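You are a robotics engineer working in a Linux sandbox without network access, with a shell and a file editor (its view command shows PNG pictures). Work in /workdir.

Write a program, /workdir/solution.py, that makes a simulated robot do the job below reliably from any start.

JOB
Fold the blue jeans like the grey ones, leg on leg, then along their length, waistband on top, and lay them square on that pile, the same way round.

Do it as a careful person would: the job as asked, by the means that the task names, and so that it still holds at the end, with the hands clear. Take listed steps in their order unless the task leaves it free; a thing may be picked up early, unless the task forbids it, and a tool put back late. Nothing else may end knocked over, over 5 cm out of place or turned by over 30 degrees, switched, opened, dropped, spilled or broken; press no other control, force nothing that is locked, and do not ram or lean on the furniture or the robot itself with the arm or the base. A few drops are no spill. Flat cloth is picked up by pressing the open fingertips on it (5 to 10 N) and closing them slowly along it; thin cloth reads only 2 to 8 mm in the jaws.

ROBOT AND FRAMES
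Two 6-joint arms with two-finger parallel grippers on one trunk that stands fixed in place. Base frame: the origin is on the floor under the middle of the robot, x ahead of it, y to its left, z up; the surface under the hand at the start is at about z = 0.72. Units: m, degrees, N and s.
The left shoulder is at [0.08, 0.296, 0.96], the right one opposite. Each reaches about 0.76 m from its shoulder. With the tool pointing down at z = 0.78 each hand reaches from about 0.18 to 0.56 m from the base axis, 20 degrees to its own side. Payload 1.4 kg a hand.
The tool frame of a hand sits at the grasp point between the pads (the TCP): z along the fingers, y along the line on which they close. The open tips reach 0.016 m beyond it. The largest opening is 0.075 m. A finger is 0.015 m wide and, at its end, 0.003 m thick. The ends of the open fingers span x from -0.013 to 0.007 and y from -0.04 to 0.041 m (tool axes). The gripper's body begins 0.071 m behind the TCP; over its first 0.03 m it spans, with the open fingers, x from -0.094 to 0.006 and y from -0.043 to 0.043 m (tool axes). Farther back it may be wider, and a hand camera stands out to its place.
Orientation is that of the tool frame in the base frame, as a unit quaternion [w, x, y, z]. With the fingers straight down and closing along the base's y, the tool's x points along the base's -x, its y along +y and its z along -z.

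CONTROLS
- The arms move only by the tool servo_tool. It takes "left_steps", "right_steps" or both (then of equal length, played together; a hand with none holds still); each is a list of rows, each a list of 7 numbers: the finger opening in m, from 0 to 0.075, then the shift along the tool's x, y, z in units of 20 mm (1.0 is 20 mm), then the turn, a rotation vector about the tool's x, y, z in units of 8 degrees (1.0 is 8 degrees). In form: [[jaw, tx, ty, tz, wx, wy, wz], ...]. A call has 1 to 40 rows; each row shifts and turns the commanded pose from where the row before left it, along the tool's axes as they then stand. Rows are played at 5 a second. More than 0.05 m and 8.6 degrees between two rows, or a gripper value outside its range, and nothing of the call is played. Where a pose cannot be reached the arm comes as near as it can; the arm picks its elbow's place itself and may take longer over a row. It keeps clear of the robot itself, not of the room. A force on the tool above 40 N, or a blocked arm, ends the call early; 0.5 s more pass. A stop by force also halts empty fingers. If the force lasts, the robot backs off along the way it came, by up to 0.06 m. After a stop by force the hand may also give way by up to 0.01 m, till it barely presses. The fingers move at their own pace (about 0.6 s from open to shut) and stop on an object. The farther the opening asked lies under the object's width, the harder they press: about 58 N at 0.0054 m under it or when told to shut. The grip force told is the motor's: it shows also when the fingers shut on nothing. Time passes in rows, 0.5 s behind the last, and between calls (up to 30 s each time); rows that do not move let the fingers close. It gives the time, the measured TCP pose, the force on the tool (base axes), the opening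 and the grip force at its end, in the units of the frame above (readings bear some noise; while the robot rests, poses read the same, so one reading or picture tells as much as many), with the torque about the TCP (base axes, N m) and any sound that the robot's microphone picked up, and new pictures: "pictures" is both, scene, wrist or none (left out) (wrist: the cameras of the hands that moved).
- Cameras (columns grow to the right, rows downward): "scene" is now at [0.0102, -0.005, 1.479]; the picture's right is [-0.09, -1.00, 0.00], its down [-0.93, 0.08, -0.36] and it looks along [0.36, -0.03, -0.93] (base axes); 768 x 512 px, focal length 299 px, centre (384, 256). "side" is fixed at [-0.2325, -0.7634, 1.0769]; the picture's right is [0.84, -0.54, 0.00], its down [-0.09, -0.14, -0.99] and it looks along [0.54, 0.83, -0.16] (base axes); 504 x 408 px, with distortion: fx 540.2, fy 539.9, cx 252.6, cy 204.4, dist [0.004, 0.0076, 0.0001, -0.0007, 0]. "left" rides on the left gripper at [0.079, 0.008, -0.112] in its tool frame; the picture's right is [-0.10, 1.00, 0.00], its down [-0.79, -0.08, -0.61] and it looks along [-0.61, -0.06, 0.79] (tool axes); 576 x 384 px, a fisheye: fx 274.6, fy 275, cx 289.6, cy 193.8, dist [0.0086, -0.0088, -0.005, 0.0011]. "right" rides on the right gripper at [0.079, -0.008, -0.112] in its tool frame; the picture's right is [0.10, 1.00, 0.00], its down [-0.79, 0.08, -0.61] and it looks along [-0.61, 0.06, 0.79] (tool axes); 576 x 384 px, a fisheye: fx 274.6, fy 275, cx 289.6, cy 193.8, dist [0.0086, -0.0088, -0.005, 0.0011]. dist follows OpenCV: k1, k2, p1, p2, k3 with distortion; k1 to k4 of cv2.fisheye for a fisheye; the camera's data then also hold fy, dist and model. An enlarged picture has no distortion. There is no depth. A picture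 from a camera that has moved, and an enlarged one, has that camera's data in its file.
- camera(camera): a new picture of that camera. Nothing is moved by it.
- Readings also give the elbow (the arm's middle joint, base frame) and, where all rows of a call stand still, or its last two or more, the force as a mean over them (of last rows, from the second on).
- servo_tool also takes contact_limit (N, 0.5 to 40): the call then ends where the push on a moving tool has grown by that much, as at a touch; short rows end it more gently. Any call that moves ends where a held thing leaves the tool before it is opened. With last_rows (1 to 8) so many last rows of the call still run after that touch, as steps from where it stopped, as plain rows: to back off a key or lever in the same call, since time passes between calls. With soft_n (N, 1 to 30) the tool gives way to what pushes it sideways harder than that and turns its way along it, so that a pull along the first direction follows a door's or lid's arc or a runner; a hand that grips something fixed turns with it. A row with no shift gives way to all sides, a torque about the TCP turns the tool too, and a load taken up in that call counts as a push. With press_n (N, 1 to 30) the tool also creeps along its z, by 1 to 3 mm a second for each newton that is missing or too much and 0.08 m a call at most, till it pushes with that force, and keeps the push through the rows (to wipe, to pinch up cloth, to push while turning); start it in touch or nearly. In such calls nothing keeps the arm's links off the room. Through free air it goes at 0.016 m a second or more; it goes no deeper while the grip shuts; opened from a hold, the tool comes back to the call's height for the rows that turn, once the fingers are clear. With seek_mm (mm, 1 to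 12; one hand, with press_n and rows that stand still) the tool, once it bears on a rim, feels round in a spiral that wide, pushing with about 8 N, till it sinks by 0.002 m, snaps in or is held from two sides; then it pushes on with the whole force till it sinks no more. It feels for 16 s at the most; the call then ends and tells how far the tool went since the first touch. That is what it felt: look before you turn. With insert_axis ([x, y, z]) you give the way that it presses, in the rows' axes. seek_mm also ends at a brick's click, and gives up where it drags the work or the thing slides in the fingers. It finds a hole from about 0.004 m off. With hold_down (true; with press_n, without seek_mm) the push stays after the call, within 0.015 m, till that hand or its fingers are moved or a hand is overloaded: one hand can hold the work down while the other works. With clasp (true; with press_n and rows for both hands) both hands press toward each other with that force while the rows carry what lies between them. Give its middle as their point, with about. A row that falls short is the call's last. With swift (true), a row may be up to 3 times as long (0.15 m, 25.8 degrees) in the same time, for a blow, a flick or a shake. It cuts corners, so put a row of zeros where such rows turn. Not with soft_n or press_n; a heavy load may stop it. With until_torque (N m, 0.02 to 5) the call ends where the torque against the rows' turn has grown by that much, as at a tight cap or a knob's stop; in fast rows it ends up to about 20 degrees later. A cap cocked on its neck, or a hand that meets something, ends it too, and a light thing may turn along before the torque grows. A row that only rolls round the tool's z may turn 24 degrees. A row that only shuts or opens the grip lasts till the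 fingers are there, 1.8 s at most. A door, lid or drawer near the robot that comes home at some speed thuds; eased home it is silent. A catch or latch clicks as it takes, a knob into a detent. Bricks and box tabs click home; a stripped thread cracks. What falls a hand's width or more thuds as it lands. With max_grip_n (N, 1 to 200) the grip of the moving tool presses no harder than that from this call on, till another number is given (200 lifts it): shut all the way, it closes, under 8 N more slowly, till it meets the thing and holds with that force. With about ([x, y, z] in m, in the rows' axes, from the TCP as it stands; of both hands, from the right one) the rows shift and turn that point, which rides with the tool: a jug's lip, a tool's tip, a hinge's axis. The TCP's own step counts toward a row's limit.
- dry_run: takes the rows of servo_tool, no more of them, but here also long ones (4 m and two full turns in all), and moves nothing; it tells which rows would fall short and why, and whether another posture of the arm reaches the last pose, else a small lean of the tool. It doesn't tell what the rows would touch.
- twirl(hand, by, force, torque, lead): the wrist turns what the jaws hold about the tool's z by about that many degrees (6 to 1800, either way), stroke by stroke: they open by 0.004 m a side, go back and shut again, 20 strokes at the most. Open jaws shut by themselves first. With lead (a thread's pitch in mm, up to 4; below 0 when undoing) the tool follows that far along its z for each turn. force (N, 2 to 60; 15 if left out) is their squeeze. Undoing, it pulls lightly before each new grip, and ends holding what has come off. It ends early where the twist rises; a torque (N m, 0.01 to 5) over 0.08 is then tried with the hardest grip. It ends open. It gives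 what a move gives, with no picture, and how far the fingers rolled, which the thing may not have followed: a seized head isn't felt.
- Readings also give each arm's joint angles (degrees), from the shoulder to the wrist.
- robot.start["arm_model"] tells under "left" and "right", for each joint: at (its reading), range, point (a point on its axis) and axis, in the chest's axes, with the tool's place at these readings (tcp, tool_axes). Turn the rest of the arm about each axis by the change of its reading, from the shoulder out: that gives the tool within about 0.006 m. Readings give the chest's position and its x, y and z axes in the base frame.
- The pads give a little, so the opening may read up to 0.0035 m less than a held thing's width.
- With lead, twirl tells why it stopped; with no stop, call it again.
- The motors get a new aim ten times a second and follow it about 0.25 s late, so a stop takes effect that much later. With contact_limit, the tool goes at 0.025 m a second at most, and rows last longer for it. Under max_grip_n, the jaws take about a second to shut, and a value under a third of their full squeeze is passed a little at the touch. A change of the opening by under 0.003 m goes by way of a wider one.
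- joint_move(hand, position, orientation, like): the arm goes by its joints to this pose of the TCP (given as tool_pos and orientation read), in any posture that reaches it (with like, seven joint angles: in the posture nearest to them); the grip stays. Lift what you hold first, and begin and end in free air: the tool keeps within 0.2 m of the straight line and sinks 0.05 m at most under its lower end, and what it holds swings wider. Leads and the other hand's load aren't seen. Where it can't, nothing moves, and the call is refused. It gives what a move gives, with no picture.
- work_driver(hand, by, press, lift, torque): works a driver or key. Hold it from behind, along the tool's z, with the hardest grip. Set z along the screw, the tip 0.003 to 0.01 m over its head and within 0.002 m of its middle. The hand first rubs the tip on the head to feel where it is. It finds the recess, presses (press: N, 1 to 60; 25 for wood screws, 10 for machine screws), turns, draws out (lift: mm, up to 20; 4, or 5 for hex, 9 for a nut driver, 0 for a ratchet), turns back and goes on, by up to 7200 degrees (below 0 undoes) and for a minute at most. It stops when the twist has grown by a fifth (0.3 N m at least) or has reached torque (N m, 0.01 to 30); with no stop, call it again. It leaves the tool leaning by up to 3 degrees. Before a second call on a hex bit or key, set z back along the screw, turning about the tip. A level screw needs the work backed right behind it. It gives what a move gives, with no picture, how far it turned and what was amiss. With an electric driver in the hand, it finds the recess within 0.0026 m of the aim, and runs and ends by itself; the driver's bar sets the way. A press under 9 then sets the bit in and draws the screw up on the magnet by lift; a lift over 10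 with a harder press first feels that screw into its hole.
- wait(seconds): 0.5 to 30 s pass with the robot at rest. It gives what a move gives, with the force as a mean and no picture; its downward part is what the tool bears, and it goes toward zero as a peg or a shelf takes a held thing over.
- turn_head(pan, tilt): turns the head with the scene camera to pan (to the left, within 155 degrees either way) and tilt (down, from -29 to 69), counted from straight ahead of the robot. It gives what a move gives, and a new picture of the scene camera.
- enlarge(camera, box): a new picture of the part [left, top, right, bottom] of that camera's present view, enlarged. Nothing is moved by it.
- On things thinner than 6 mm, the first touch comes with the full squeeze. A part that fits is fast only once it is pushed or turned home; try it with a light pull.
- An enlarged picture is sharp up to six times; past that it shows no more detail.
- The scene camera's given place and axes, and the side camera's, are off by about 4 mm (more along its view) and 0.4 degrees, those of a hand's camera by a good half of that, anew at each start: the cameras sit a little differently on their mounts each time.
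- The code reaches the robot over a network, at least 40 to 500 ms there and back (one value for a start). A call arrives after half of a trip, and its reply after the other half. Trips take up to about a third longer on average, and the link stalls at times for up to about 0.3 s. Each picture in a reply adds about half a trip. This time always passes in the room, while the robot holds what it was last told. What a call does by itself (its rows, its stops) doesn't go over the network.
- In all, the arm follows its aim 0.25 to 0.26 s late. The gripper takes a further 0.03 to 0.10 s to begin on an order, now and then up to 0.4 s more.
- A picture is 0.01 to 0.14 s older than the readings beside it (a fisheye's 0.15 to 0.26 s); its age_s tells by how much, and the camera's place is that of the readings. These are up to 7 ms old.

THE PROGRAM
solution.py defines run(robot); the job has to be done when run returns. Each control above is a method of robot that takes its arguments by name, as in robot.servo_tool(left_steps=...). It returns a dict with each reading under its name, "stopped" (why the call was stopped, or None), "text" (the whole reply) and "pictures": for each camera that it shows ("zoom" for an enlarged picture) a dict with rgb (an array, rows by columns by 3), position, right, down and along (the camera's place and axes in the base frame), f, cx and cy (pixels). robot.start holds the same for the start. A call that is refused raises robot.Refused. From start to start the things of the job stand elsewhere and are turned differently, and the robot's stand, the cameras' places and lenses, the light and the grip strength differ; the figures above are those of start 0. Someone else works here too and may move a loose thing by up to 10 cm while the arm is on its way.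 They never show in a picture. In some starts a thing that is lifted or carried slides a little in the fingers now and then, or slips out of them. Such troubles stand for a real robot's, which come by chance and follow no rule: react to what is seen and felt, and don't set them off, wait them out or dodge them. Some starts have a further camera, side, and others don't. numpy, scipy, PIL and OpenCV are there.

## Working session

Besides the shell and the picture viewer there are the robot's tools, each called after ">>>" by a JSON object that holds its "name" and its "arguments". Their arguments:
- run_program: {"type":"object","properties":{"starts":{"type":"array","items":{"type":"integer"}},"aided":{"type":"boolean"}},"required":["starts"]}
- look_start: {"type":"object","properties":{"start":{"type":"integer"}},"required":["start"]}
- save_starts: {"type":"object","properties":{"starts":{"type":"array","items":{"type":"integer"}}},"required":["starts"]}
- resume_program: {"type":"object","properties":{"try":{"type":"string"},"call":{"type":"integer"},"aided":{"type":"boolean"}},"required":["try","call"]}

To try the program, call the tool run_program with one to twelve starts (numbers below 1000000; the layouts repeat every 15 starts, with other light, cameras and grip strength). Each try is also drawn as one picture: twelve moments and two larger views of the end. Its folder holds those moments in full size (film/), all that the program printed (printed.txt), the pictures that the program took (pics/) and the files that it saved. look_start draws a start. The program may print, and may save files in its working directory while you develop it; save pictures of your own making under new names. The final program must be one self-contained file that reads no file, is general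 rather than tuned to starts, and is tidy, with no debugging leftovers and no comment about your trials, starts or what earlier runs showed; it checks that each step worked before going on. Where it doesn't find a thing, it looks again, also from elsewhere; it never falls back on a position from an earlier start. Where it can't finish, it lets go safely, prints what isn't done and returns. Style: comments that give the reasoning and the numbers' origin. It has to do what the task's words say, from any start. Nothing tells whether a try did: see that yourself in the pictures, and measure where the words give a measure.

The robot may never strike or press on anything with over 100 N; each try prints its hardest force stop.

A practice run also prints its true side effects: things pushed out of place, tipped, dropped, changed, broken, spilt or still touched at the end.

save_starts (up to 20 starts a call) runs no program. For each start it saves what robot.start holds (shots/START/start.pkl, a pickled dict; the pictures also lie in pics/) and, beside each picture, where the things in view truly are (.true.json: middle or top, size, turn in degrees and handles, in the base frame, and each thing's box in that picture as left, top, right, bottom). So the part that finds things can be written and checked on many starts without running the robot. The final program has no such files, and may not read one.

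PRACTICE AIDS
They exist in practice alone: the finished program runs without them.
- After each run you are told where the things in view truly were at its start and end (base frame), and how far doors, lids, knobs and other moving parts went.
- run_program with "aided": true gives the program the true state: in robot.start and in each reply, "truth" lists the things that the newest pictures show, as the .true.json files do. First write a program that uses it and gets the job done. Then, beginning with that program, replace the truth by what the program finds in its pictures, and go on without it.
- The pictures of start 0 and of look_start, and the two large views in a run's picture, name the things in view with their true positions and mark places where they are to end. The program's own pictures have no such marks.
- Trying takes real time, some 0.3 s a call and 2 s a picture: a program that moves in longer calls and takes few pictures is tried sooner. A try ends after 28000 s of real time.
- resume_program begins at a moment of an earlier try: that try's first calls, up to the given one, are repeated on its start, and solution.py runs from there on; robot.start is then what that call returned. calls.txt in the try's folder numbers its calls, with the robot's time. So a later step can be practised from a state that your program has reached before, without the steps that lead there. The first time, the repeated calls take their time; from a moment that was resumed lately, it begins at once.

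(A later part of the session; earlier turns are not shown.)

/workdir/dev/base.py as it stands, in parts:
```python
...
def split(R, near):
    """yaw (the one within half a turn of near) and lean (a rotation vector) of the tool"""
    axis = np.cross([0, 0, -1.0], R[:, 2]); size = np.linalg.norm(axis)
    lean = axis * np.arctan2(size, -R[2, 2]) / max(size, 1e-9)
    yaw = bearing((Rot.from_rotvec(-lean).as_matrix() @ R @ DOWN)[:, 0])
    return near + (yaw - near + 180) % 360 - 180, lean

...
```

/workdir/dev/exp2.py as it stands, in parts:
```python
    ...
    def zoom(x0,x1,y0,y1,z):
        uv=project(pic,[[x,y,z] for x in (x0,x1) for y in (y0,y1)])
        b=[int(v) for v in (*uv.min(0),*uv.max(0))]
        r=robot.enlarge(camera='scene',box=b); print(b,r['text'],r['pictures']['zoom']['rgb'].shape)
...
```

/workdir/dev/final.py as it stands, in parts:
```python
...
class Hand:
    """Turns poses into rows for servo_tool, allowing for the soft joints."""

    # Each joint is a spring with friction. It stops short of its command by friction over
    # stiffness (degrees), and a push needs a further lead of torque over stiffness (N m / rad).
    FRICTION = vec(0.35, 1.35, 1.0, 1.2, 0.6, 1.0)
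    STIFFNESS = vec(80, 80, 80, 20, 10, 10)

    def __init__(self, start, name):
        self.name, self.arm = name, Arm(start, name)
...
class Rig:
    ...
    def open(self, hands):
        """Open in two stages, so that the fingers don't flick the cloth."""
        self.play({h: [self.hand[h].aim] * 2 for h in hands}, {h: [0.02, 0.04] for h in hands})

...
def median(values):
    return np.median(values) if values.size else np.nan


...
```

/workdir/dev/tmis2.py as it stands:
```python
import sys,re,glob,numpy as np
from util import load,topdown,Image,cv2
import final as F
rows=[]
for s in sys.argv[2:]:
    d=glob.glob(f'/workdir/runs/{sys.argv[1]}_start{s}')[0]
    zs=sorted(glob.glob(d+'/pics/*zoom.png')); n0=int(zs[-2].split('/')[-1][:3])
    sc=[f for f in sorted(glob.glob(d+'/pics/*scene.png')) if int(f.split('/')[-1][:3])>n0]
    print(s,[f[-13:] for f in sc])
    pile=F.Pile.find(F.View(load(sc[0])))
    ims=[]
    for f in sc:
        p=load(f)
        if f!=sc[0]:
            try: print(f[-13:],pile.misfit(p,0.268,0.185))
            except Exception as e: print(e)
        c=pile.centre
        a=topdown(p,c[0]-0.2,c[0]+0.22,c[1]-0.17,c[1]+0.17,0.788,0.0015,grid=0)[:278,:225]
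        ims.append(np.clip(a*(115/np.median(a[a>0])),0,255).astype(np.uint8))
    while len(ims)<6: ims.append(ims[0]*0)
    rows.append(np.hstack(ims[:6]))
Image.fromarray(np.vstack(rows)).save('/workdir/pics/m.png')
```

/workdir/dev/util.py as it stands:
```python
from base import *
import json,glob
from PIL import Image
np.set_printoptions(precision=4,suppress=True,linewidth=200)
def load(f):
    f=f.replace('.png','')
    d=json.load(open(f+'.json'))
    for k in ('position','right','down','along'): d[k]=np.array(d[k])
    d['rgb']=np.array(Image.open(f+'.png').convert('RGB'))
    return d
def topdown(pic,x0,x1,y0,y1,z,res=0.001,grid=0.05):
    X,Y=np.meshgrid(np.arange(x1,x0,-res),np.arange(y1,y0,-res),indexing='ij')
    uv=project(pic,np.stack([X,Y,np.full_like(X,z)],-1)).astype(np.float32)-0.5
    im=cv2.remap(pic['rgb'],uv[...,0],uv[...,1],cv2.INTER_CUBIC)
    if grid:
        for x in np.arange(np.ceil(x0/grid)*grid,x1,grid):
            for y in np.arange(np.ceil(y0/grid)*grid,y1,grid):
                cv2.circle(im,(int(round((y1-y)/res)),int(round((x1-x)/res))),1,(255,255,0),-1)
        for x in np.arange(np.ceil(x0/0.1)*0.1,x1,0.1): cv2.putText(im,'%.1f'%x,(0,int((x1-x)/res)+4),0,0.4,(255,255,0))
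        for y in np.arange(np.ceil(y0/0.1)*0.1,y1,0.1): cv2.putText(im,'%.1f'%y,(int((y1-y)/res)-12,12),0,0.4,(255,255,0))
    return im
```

>>> {"name": "run_program", "arguments": {"starts": [449,450,451,452,453,454,455,457,458,460,461,463]}}

```text
start 449: the program ran to its end; ended at 182 s after 71 calls; force stops 0; side effects: none; picture: runs/075_start449/film.png
truly, at the start (base frame, m): blue jeans middle [0.452, -0.083, 0.724]
truly, at the end (base frame, m): blue jeans middle [0.395, -0.624, 0.789]; folded grey jeans middle [0.394, -0.619, 0.76], turned -93.0 degrees; folded grey jeans middle [0.402, -0.618, 0.733], turned -95.0 degrees
Done: the jeans lie on the pile, 5 mm and 1 degrees off it.

start 450: the program ran to its end; ended at 204 s after 86 calls; force stops 0; side effects: none; picture: runs/075_start450/film.png
truly, at the start (base frame, m): blue jeans middle [0.417, 0.023, 0.724]
truly, at the end (base frame, m): blue jeans middle [0.361, -0.502, 0.793]; folded grey jeans middle [0.359, -0.507, 0.76], turned -88.0 degrees; folded grey jeans middle [0.366, -0.506, 0.733], turned -91.0 degrees; gold baseball topper middle [0.191, -0.952, 0.763], turned 45.0 degrees
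Done: the jeans lie on the pile, 4 mm and 1 degrees off it.

start 451: the program ran to its end; ended at 175 s after 76 calls; force stops 0; side effects: none; picture: runs/075_start451/film.png
truly, at the start (base frame, m): blue jeans middle [0.417, 0.023, 0.724]; folded grey jeans middle [0.349, -0.503, 0.76], turned -76.0 degrees
truly, at the end (base frame, m): blue jeans middle [0.36, -0.509, 0.787]; folded grey jeans middle [0.35, -0.503, 0.76], turned -76.0 degrees; folded grey jeans middle [0.357, -0.5, 0.733], turned -79.0 degrees; gold baseball topper middle [0.191, -0.952, 0.763], turned 45.0 degrees
Done: the jeans lie on the pile, 19 mm and 3 degrees off it.

start 452: the program ran to its end; ended at 248 s after 100 calls; force stops 0; side effects: none; picture: runs/075_start452/film.png
truly, at the start (base frame, m): blue jeans middle [0.452, -0.154, 0.724]
truly, at the end (base frame, m): blue jeans middle [0.408, -0.684, 0.789]; folded grey jeans middle [0.399, -0.687, 0.76], turned -96.0 degrees; folded grey jeans middle [0.406, -0.686, 0.733], turned -98.0 degrees
Done: the jeans lie on the pile, 8 mm and 6 degrees off it.

start 453: the program ran to its end; ended at 215 s after 84 calls; force stops 0; side effects: none; picture: runs/075_start453/film.png
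truly, at the start (base frame, m): blue jeans middle [0.487, 0.023, 0.724]
truly, at the end (base frame, m): blue jeans middle [0.431, -0.559, 0.79]; folded grey jeans middle [0.409, -0.523, 0.76], turned -92.0 degrees; folded grey jeans middle [0.417, -0.522, 0.733], turned -95.0 degrees
Not done: laying them square on the pile. Reason: their waistband is not to be seen on top, over the grey one.

start 454: the program ran to its end; ended at 164 s after 65 calls; force stops 0; side effects: none; picture: runs/075_start454/film.png
truly, at the start (base frame, m): blue jeans middle [0.452, 0.129, 0.724]
truly, at the end (base frame, m): blue jeans middle [0.423, -0.391, 0.787]; gold baseball topper middle [0.226, -0.846, 0.763], turned 45.0 degrees; gold acorn nut middle [0.322, -0.842, 0.74], turned 45.0 degrees; folded grey jeans middle [0.424, -0.394, 0.76], turned -100.0 degrees
Done: the jeans lie on the pile, 2 mm and 2 degrees off it.

start 455: the program ran to its end; ended at 189 s after 75 calls; force stops 0; side effects: none; picture: runs/075_start455/film.png
truly, at the start (base frame, m): blue jeans middle [0.417, -0.048, 0.724]
truly, at the end (base frame, m): blue jeans middle [0.366, -0.578, 0.788]; folded grey jeans middle [0.376, -0.574, 0.76], turned -112.0 degrees; folded grey jeans middle [0.383, -0.576, 0.733], turned -115.0 degrees
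Done: the jeans lie on the pile, 8 mm and 3 degrees off it.

start 457: the program ran to its end; ended at 163 s after 71 calls; force stops 0; side effects: none; picture: runs/075_start457/film.png
truly, at the start (base frame, m): blue jeans middle [0.417, -0.047, 0.724]
truly, at the end (base frame, m): blue jeans middle [0.361, -0.584, 0.788]; folded grey jeans middle [0.364, -0.58, 0.76], turned -100.0 degrees; folded grey jeans middle [0.372, -0.581, 0.733], turned -103.0 degrees
Done: the jeans lie on the pile, 3 mm and 2 degrees off it.

start 458: the program ran to its end; ended at 227 s after 93 calls; force stops 0; side effects: none; picture: runs/075_start458/film.png
truly, at the start (base frame, m): blue jeans middle [0.523, 0.059, 0.724]; folded grey jeans middle [0.506, -0.446, 0.76], turned -105.0 degrees
truly, at the end (base frame, m): blue jeans middle [0.502, -0.448, 0.79]; gold baseball topper middle [0.297, -0.917, 0.763], turned 45.0 degrees
Done: the jeans lie on the pile, 5 mm and 1 degrees off it.

start 460: the program ran to its end; ended at 272 s after 119 calls; force stops 1, the hardest at 40 N; side effects: jeans blue is still touched; picture: runs/075_start460/film.png
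truly, at the start (base frame, m): blue jeans middle [0.417, 0.023, 0.724]
truly, at the end (base frame, m): blue jeans middle [0.198, 0.402, 0.751]; folded grey jeans middle [0.405, -0.505, 0.76], turned -108.0 degrees; folded grey jeans middle [0.413, -0.507, 0.733], turned -110.0 degrees; gold baseball topper middle [0.191, -0.952, 0.763], turned 45.0 degrees
Looking again: the fingers can't be set down
Looking again: the fingers can't be set down
Looking again: the cloth is not where it was seen
Looking again: the cloth is not where it was seen
Looking again: the cloth is not where it was seen
Not done: folding along their length, laying them square on the pile. Reason: the folded jeans are not of the pile's size.

start 461: the program ran to its end; ended at 191 s after 78 calls; force stops 0; side effects: none; picture: runs/075_start461/film.png
truly, at the start (base frame, m): blue jeans middle [0.487, 0.023, 0.724]; folded grey jeans middle [0.466, -0.465, 0.76], turned -111.0 degrees; folded grey jeans middle [0.473, -0.467, 0.733], turned -114.0 degrees
truly, at the end (base frame, m): blue jeans middle [0.456, -0.46, 0.787]; folded grey jeans middle [0.466, -0.465, 0.76], turned -111.0 degrees
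Done: the jeans lie on the pile, 6 mm and 1 degrees off it.

start 463: the program ran to its end; ended at 255 s after 110 calls; force stops 0; side effects: none; picture: runs/075_start463/film.png
truly, at the start (base frame, m): blue jeans middle [0.417, 0.023, 0.724]
truly, at the end (base frame, m): blue jeans middle [0.381, -0.489, 0.788]; folded grey jeans middle [0.382, -0.49, 0.76], turned -81.0 degrees; folded grey jeans middle [0.39, -0.488, 0.733], turned -83.0 degrees
Done: the jeans lie on the pile, 6 mm and 3 degrees off it.
```

View /workdir/runs/075_start460/film.png

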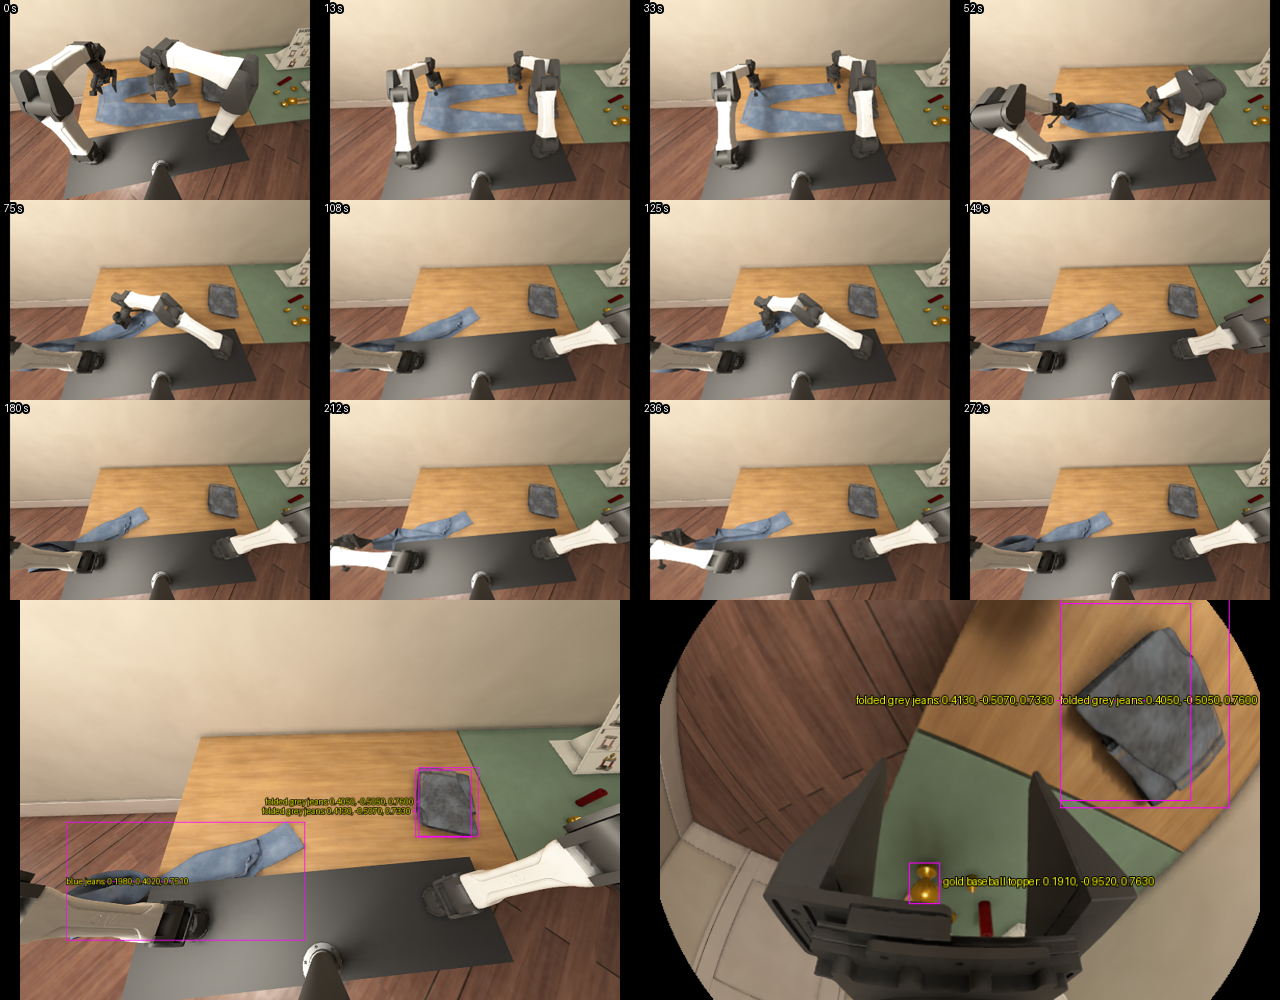

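```bash
cd /workdir/dev && python3 tmis2.py 075 453 451; cp ../pics/m.png ../pics/a453.png; cat > seqs.py <<'E'
import sys,glob,numpy as np
from util import load,topdown,Image,cv2
d=glob.glob(f'/workdir/runs/{sys.argv[1]}_*{sys.argv[2]}*')[0]
ims=[]
for f in sorted(glob.glob(d+'/pics/*scene.png'))[2:]:
    a=topdown(load(f),0.1,0.7,-0.65,0.65,0.73,0.003,grid=0)[:198,:432]
    a=np.clip(a*(115/np.median(a[a>0])),0,255).astype(np.uint8); cv2.putText(a,f[-13:-10],(4,22),0,0.7,(255,255,255),2); ims.append(np.pad(a,((0,2),(0,2),(0,0))))
while len(ims)%3: ims.append(ims[0]*0)
Image.fromarray(np.vstack([np.hstack(ims[i:i+3]) for i in range(0,len(ims),3)])).save(f'/workdir/pics/s{sys.argv[2]}.png')
E
python3 seqs.py 075 460; python3 seqs.py 075 453; ls ../runs/075_start460/pics | grep png | tr '\n' ' '; cat ../runs/075_start460/calls.txt | tr '\n' ';' | sed 's/servo_tool//g'
```

```text
453 ['083_scene.png', '094_scene.png', '095_scene.png', '098_scene.png', '101_scene.png', '104_scene.png']
094_scene.png (array([-0.0336,  0.0229,  0.    ]), np.float64(4.102436585122949))
095_scene.png (array([-0.0458,  0.0376,  0.    ]), np.float64(-17.49257722424469))
098_scene.png (array([-0.0406,  0.0118,  0.    ]), np.float64(-12.124918438477565))
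101_scene.png (array([ 0.0035, -0.0395,  0.    ]), np.float64(-14.403518447796129))
104_scene.png (array([-0.0171, -0.0279,  0.    ]), np.float64(-1.9160896398971536))
451 ['077_scene.png', '088_scene.png', '089_scene.png', '090_scene.png', '093_scene.png']
088_scene.png (array([-0.0661, -0.2377,  0.    ]), np.float64(-52.61291038671553))
089_scene.png (array([-0.1157, -0.3   ,  0.    ]), np.float64(-63.248183584039545))
090_scene.png (array([ 0.0012, -0.0047,  0.    ]), np.float64(3.7279601992540736))
093_scene.png (array([0.0121, 0.0004, 0.    ]), np.float64(3.2533627392141113))
000_left.png 000_right.png 000_scene.png 000_side.png 002_scene.png 003_scene.png 004_scene.png 008_left.png 008_right.png 010_left.png 010_right.png 013_left.png 020_right.png 022_right.png 027_scene.png 038_scene.png 039_zoom.png 046_scene.png 047_zoom.png 054_scene.png 055_zoom.png 059_right.png 061_right.png 067_right.png 069_right.png 072_right.png 074_right.png 082_scene.png 083_zoom.png 086_right.png 089_right.png 091_right.png 094_right.png 099_scene.png 100_zoom.png 106_scene.png 107_zoom.png 108_scene.png 111_left.png 113_left.png 116_left.png 121_scene.png 124_left.png 126_left.png 129_left.png 133_scene.png 136_left.png 138_left.png 140_left.png 145_scene.png 1 4.8 s ;2 6.2 s turn_head;3 6.7 s camera;4 7.3 s camera;5 9.9 s ;6 13.0 s ;7 15.2 s ;8 17.4 s ;9 19.9 s ;10 21.8 s ;11 24.3 s ;12 27.6 s ;13 29.4 s ;14 31.1 s ;15 32.6 s ;16 34.9 s ;17 36.8 s ;18 39.2 s ;19 42.5 s ;20 44.3 s ;21 44.6 s camera;22 47.4 s ;23 52.1 s ;24 54.8 s ;25 56.4 s ;26 57.6 s ;27 60.4 s ;28 65.8 s ;29 66.2 s camera;30 66.7 s enlarge;31 69.5 s ;32 75.4 s ;33 79.4 s ;34 86.8 s ;35 87.2 s camera;36 87.7 s enlarge;37 90.4 s ;38 96.3 s ;39 100.4 s ;40 107.9 s ;41 108.3 s camera;42 108.8 s enlarge;43 111.6 s ;44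 116.5 s ;45 118.5 s ;46 120.1 s ;47 122.4 s ;48 124.8 s ;49 125.8 s ;50 127.3 s ;51 128.9 s ;52 129.9 s ;53 131.1 s ;54 132.2 s ;55 133.4 s ;56 134.5 s ;57 135.7 s ;58 136.8 s ;59 138.4 s ;60 139.5 s ;61 140.5 s ;62 142.0 s ;63 148.8 s ;64 149.1 s camera;65 149.7 s enlarge;66 152.4 s ;67 156.8 s ;68 159.4 s ;69 161.5 s ;70 163.8 s ;71 165.9 s ;72 167.0 s ;73 168.2 s ;74 169.3 s ;75 171.0 s ;76 173.0 s ;77 179.5 s ;78 179.8 s camera;79 180.3 s enlarge;80 183.1 s ;81 187.6 s ;82 191.7 s ;83 197.6 s ;84 197.9 s camera;85 198.5 s enlarge;86 199.0 s camera;87 201.8 s ;88 204.8 s ;89 207.1 s ;90 209.2 s ;91 211.5 s ;92 213.5 s ;93 215.8 s ;94 217.3 s ;95 219.6 s ;96 223.9 s ;97 224.2 s camera;98 226.8 s ;99 229.7 s ;100 232.0 s ;101 233.9 s ;102 236.2 s ;103 238.2 s ;104 240.5 s ;105 241.8 s ;106 244.1 s ;107 248.2 s ;108 248.5 s camera;109 251.1 s ;110 253.4 s ;111 255.6 s ;112 257.5 s ;113 259.7 s ;114 261.6 s ;115 263.8 s ;116 265.4 s ;117 267.5 s ;118 271.2 s ;119 271.5 s camera;
```

View /workdir/pics/s460.png

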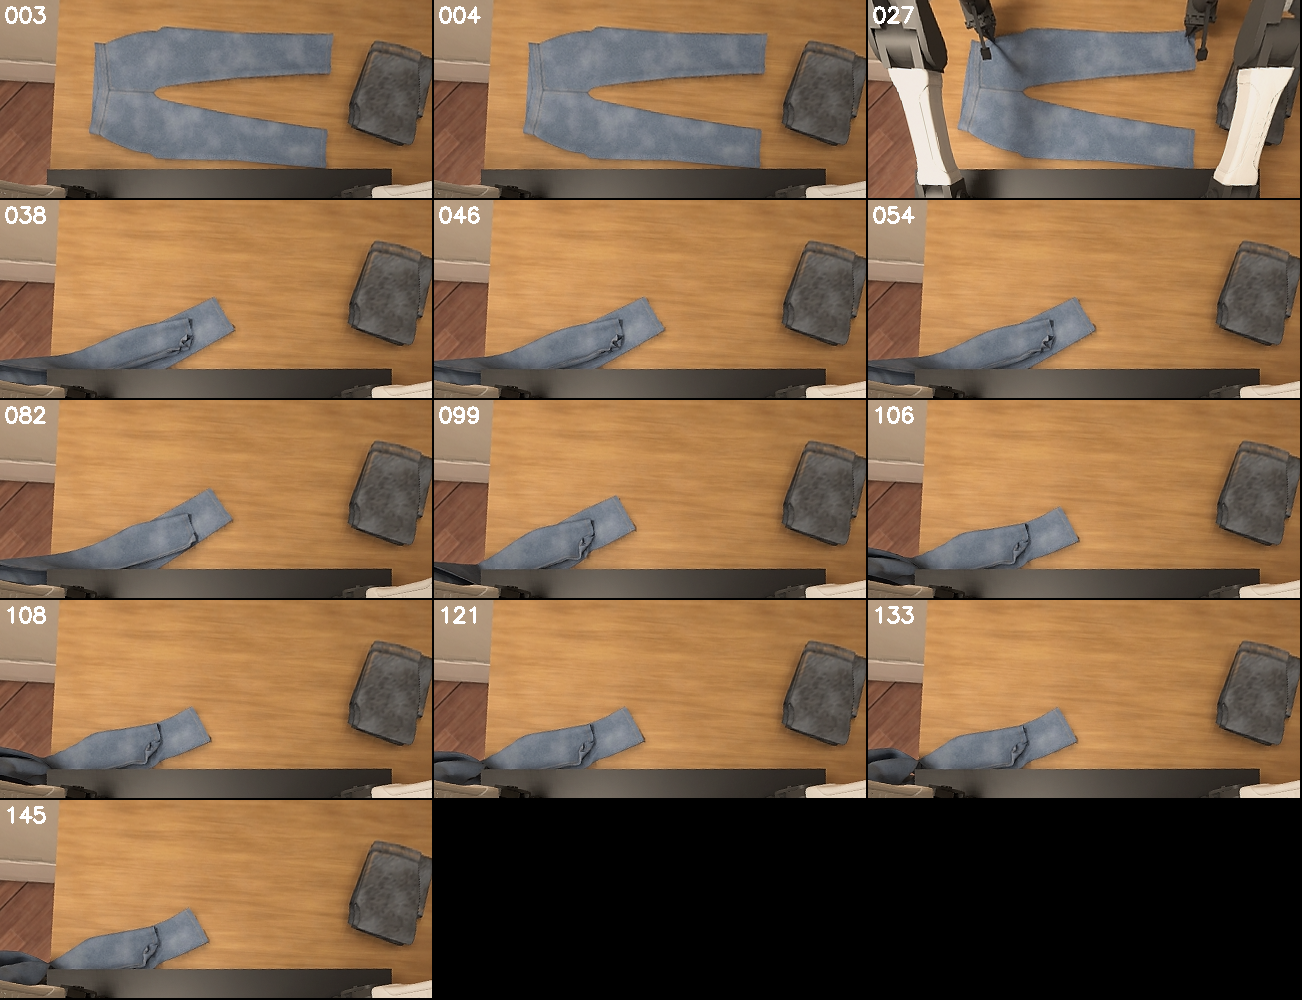

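View /workdir/pics/a453.png

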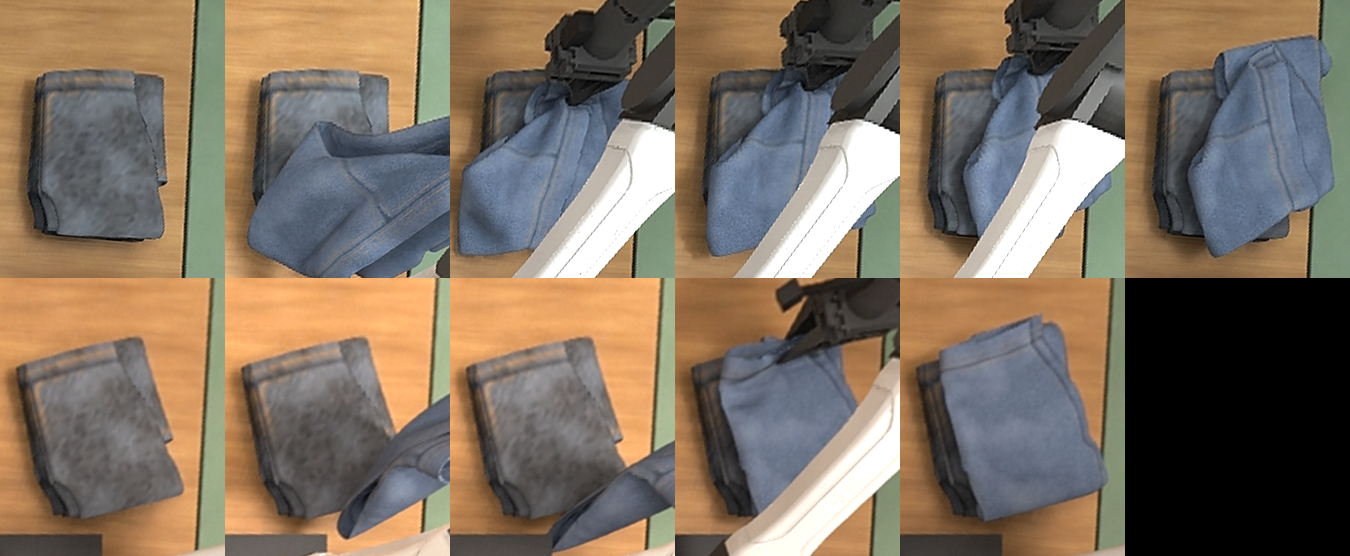

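```bash
cd /workdir/runs && ls 075_start453/pics | grep png | tr '\n' ' '; ls 075_start460/film 075_start453/film; cat 075_start453/calls.txt | tr '\n' ';' | sed 's/servo_tool//g'; python3 - <<'E'
from PIL import Image,ImageDraw
import glob
def sheet(fs,out,w=460,h=307,c=3):
    S=Image.new('RGB',(w*c,h*((len(fs)+c-1)//c)))
    for i,f in enumerate(fs):
        box=None
        if isinstance(f,tuple): f,box=f
        im=Image.open(f).convert('RGB')
        if box: im=im.crop([int(b*s) for b,s in zip(box,im.size*2)])
        k=min(w/im.width,h/im.height); im=im.resize((int(im.width*k),int(im.height*k)),Image.LANCZOS); ImageDraw.Draw(im).text((3,3),f.split('/')[-1],fill='yellow'); S.paste(im,(i%c*w,i//c*h))
    S.save(out)
d='075_start460/'
film=sorted(glob.glob(d+'film/*'))
sheet([d+'pics/008_left.png',d+'pics/010_left.png',d+'pics/013_left.png',(d+'pics/027_scene.png',(0.2,0.25,0.55,0.7)),(film[3],(0.1,0.35,0.55,0.8)),d+'pics/111_left.png',d+'pics/116_left.png',d+'pics/124_left.png',d+'pics/140_left.png'],'/workdir/pics/b460.png')
d='075_start453/'
fs=[f for f in sorted(glob.glob(d+'pics/*.png')) if 'scene' not in f and int(f.split('/')[-1][:3])>20]
sheet(fs[-15:],'/workdir/pics/b453.png')
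E
```

```text
000_left.png 000_right.png 000_scene.png 000_side.png 002_scene.png 003_scene.png 004_scene.png 008_left.png 008_right.png 010_left.png 010_right.png 014_scene.png 025_scene.png 026_zoom.png 030_left.png 030_right.png 032_left.png 032_right.png 041_scene.png 042_zoom.png 049_scene.png 050_zoom.png 051_scene.png 054_left.png 057_left.png 064_right.png 073_scene.png 075_scene.png 076_left.png 081_scene.png 082_zoom.png 083_scene.png 086_right.png 089_right.png 094_scene.png 095_scene.png 098_scene.png 101_scene.png 104_scene.png 105_zoom.png 075_start453/film:
00_0s.png
01_12s.png
02_31s.png
03_50s.png
04_70s.png
05_84s.png
06_99s.png
07_126s.png
08_138s.png
09_155s.png
10_181s.png
11_215s.png

075_start460/film:
00_0s.png
01_13s.png
02_33s.png
03_52s.png
04_75s.png
05_108s.png
06_125s.png
07_149s.png
08_180s.png
09_212s.png
10_236s.png
11_272s.png
1 4.5 s ;2 5.8 s turn_head;3 6.2 s camera;4 6.6 s camera;5 9.1 s ;6 12.2 s ;7 14.3 s ;8 16.3 s ;9 18.6 s ;10 21.8 s ;11 23.5 s ;12 23.7 s camera;13 26.2 s ;14 30.8 s ;15 33.1 s ;16 34.7 s ;17 35.8 s ;18 38.4 s ;19 44.0 s ;20 44.2 s camera;21 44.6 s enlarge;22 47.2 s ;23 50.1 s ;24 52.2 s ;25 54.0 s ;26 56.1 s ;27 58.5 s ;28 60.0 s ;29 62.4 s ;30 65.0 s ;31 69.5 s ;32 69.7 s camera;33 70.1 s enlarge;34 72.7 s ;35 75.3 s ;36 79.4 s ;37 83.6 s ;38 83.8 s camera;39 84.2 s enlarge;40 84.5 s camera;41 87.1 s ;42 89.2 s ;43 91.3 s ;44 93.0 s ;45 95.1 s ;46 98.7 s ;47 100.7 s ;48 103.1 s ;49 105.2 s ;50 107.3 s ;51 110.8 s ;52 112.3 s ;53 117.2 s ;54 120.3 s ;55 125.8 s ;56 126.0 s camera;57 129.2 s ;58 129.4 s camera;59 138.1 s ;60 140.5 s ;61 145.7 s ;62 145.9 s camera;63 146.2 s enlarge;64 146.7 s camera;65 149.2 s ;66 152.9 s ;67 155.1 s ;68 156.7 s ;69 158.8 s ;70 162.7 s ;71 164.2 s ;72 167.8 s ;73 176.2 s ;74 181.3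 s ;75 185.8 s ;76 188.3 s ;77 193.2 s ;78 197.8 s ;79 200.0 s ;80 204.9 s ;81 207.4 s ;82 214.1 s ;83 214.3 s camera;84 214.8 s enlarge;
```

View /workdir/pics/b460.png

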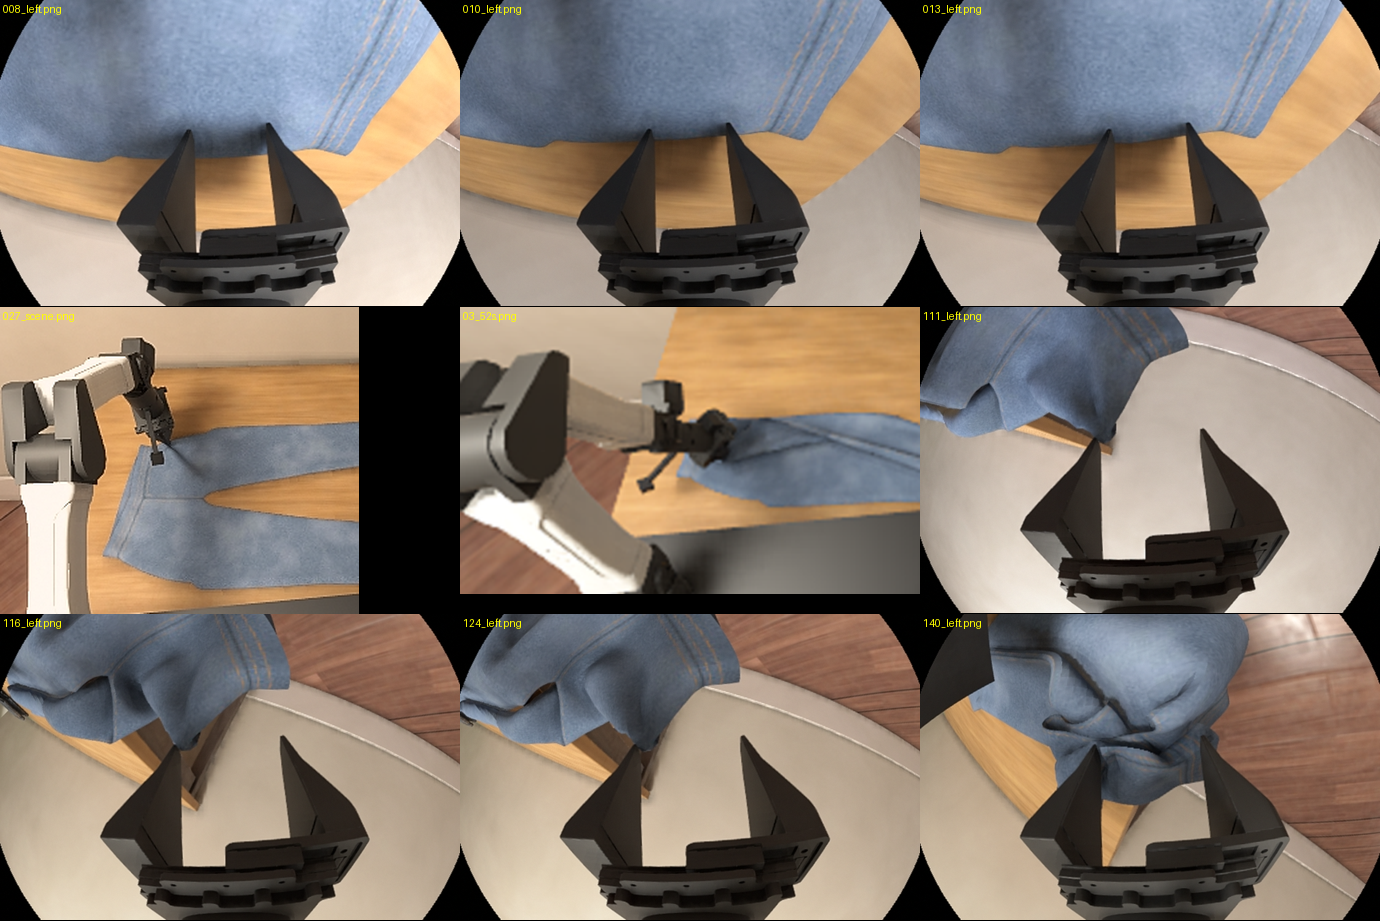

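View /workdir/pics/b453.png

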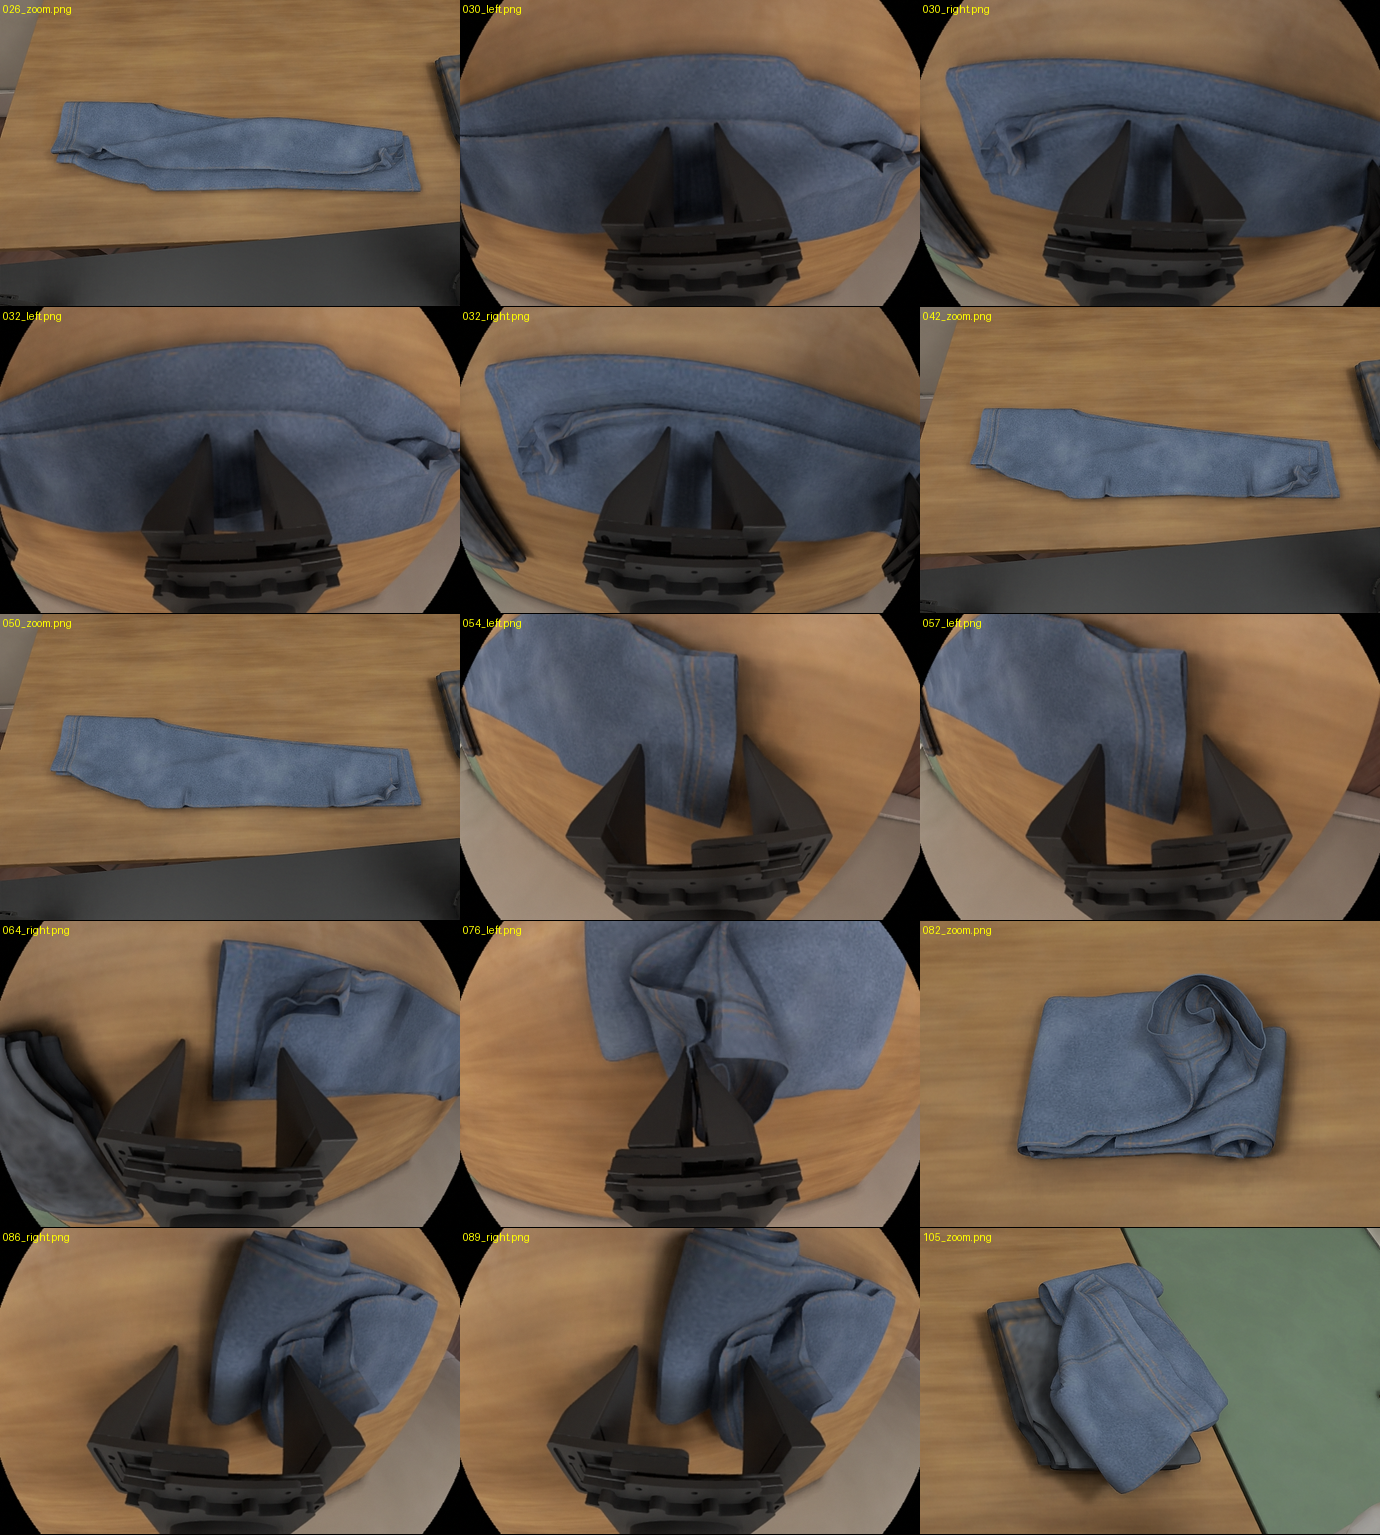

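```bash
cd /workdir/dev && cat > cmpw.py <<'E'
from PIL import Image,ImageDraw
import glob
ds=sorted(glob.glob('../runs/075_*')+glob.glob('../runs/074_*')+glob.glob('../runs/066_*'))
ds=[d for d in ds if '460' not in d]
w,h,c=196,150,7
S=Image.new('RGB',(w*c,h*10))
for i,d in enumerate(ds):
    f=sorted(glob.glob(d+'/pics/*left.png'))[-1]; z=sorted(glob.glob(d+'/pics/*zoom.png'))[-2]
    a=Image.open(f).convert('RGB').crop((110,0,470,276)).resize((w,h),Image.LANCZOS); ImageDraw.Draw(a).text((3,3),d[-3:],fill='yellow')
    b=Image.open(z).convert('RGB'); b=b.crop((int(b.width*.14),int(b.height*.1),int(b.width*.86),int(b.height*.9))).resize((w,h),Image.LANCZOS)
    S.paste(a,(i%c*w,i//c*2*h)); S.paste(b,(i%c*w,(i//c*2+1)*h))
S.save('../pics/m.png')
E
python3 cmpw.py; cat x4.py mx.sh; grep -h -B1 "  room" ../runs/06[05]_*/log.txt ../runs/052_*/log.txt | grep -v "room\|^--" | head -40 | cut -c1-100 | tr '\n' ';'
```

```text
def run(robot):
    robot.start['arm_model']=MODEL
    rig=Rig(robot); rig.parked=set(HANDS)
    for i in range(2):
        view=look(rig); o=legs_outline(view.blue,-92); z=rig.enlarge(view)
        e={'left':outer_seam(z,o,0.27,0.08),'right':outer_seam(z,o,0.54,0.11)}
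        if i==0: attempt(draw_out,rig,{h:(s[0],s[1]*o.T) for h,s in e.items() if s[1]>0.02})
cd /workdir/dev; cat f1.py f2.py f3.py f4.py > final.py; (cat final.py; echo; cat model.txt; cat $1) > ../solution.py; python3 -m py_compile ../solution.py
  w ['left'] [0.0048] t 86.9;  w ['left'] [0.0062] t 112.5;  w ['left'] [0.0055] t 84.8;  w ['left'] [0.0047] t 67.0;  w ['left'] [0.0051] t 82.9;  w ['left'] [0.0053] t 119.5;  w ['left'] [0.0064] t 74.0;  w ['left'] [0.0043] t 112.2;  w ['left'] [0.0048] t 144.7;  w ['left'] [0.0051] t 92.3;  w ['left'] [0.0063] t 94.3;  w ['left'] [0.0063] t 109.2;  w ['left'] [0.0047] t 66.4;  w ['left'] [0.0063] t 103.3;  w ['left'] [0.0045] t 147.7;  w ['left'] [0.0048] t 89.0;  w ['left'] [0.004] t 133.6;  w ['left'] [0.0048] t 72.2;  w ['left'] [0.0048] t 87.3;  w ['left'] [0.0062] t 86.4;  w ['left'] [0.0064] t 92.8;  w ['left'] [0.005] t 75.9;  w ['left'] [0.0044] t 74.0;  w ['left'] [0.004] t 97.6;  w ['left'] [0.0056] t 98.4;  w ['left'] [0.0041] t 83.6;  w ['left'] [0.006] t 92.3;  w ['left'] [0.0043] t 101.8;  w ['left'] [0.0051] t 98.8;  w ['left'] [0.004] t 114.6;  w ['left'] [0.0064] t 85.7;  w ['left'] [0.004] t 92.2;  w ['left'] [0.0048] t 70.4;  w ['left'] [0.0061] t 90.0;  w ['left'] [0.0049] t 203.6;  w ['left'] [0.0043] t 83.4;
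```

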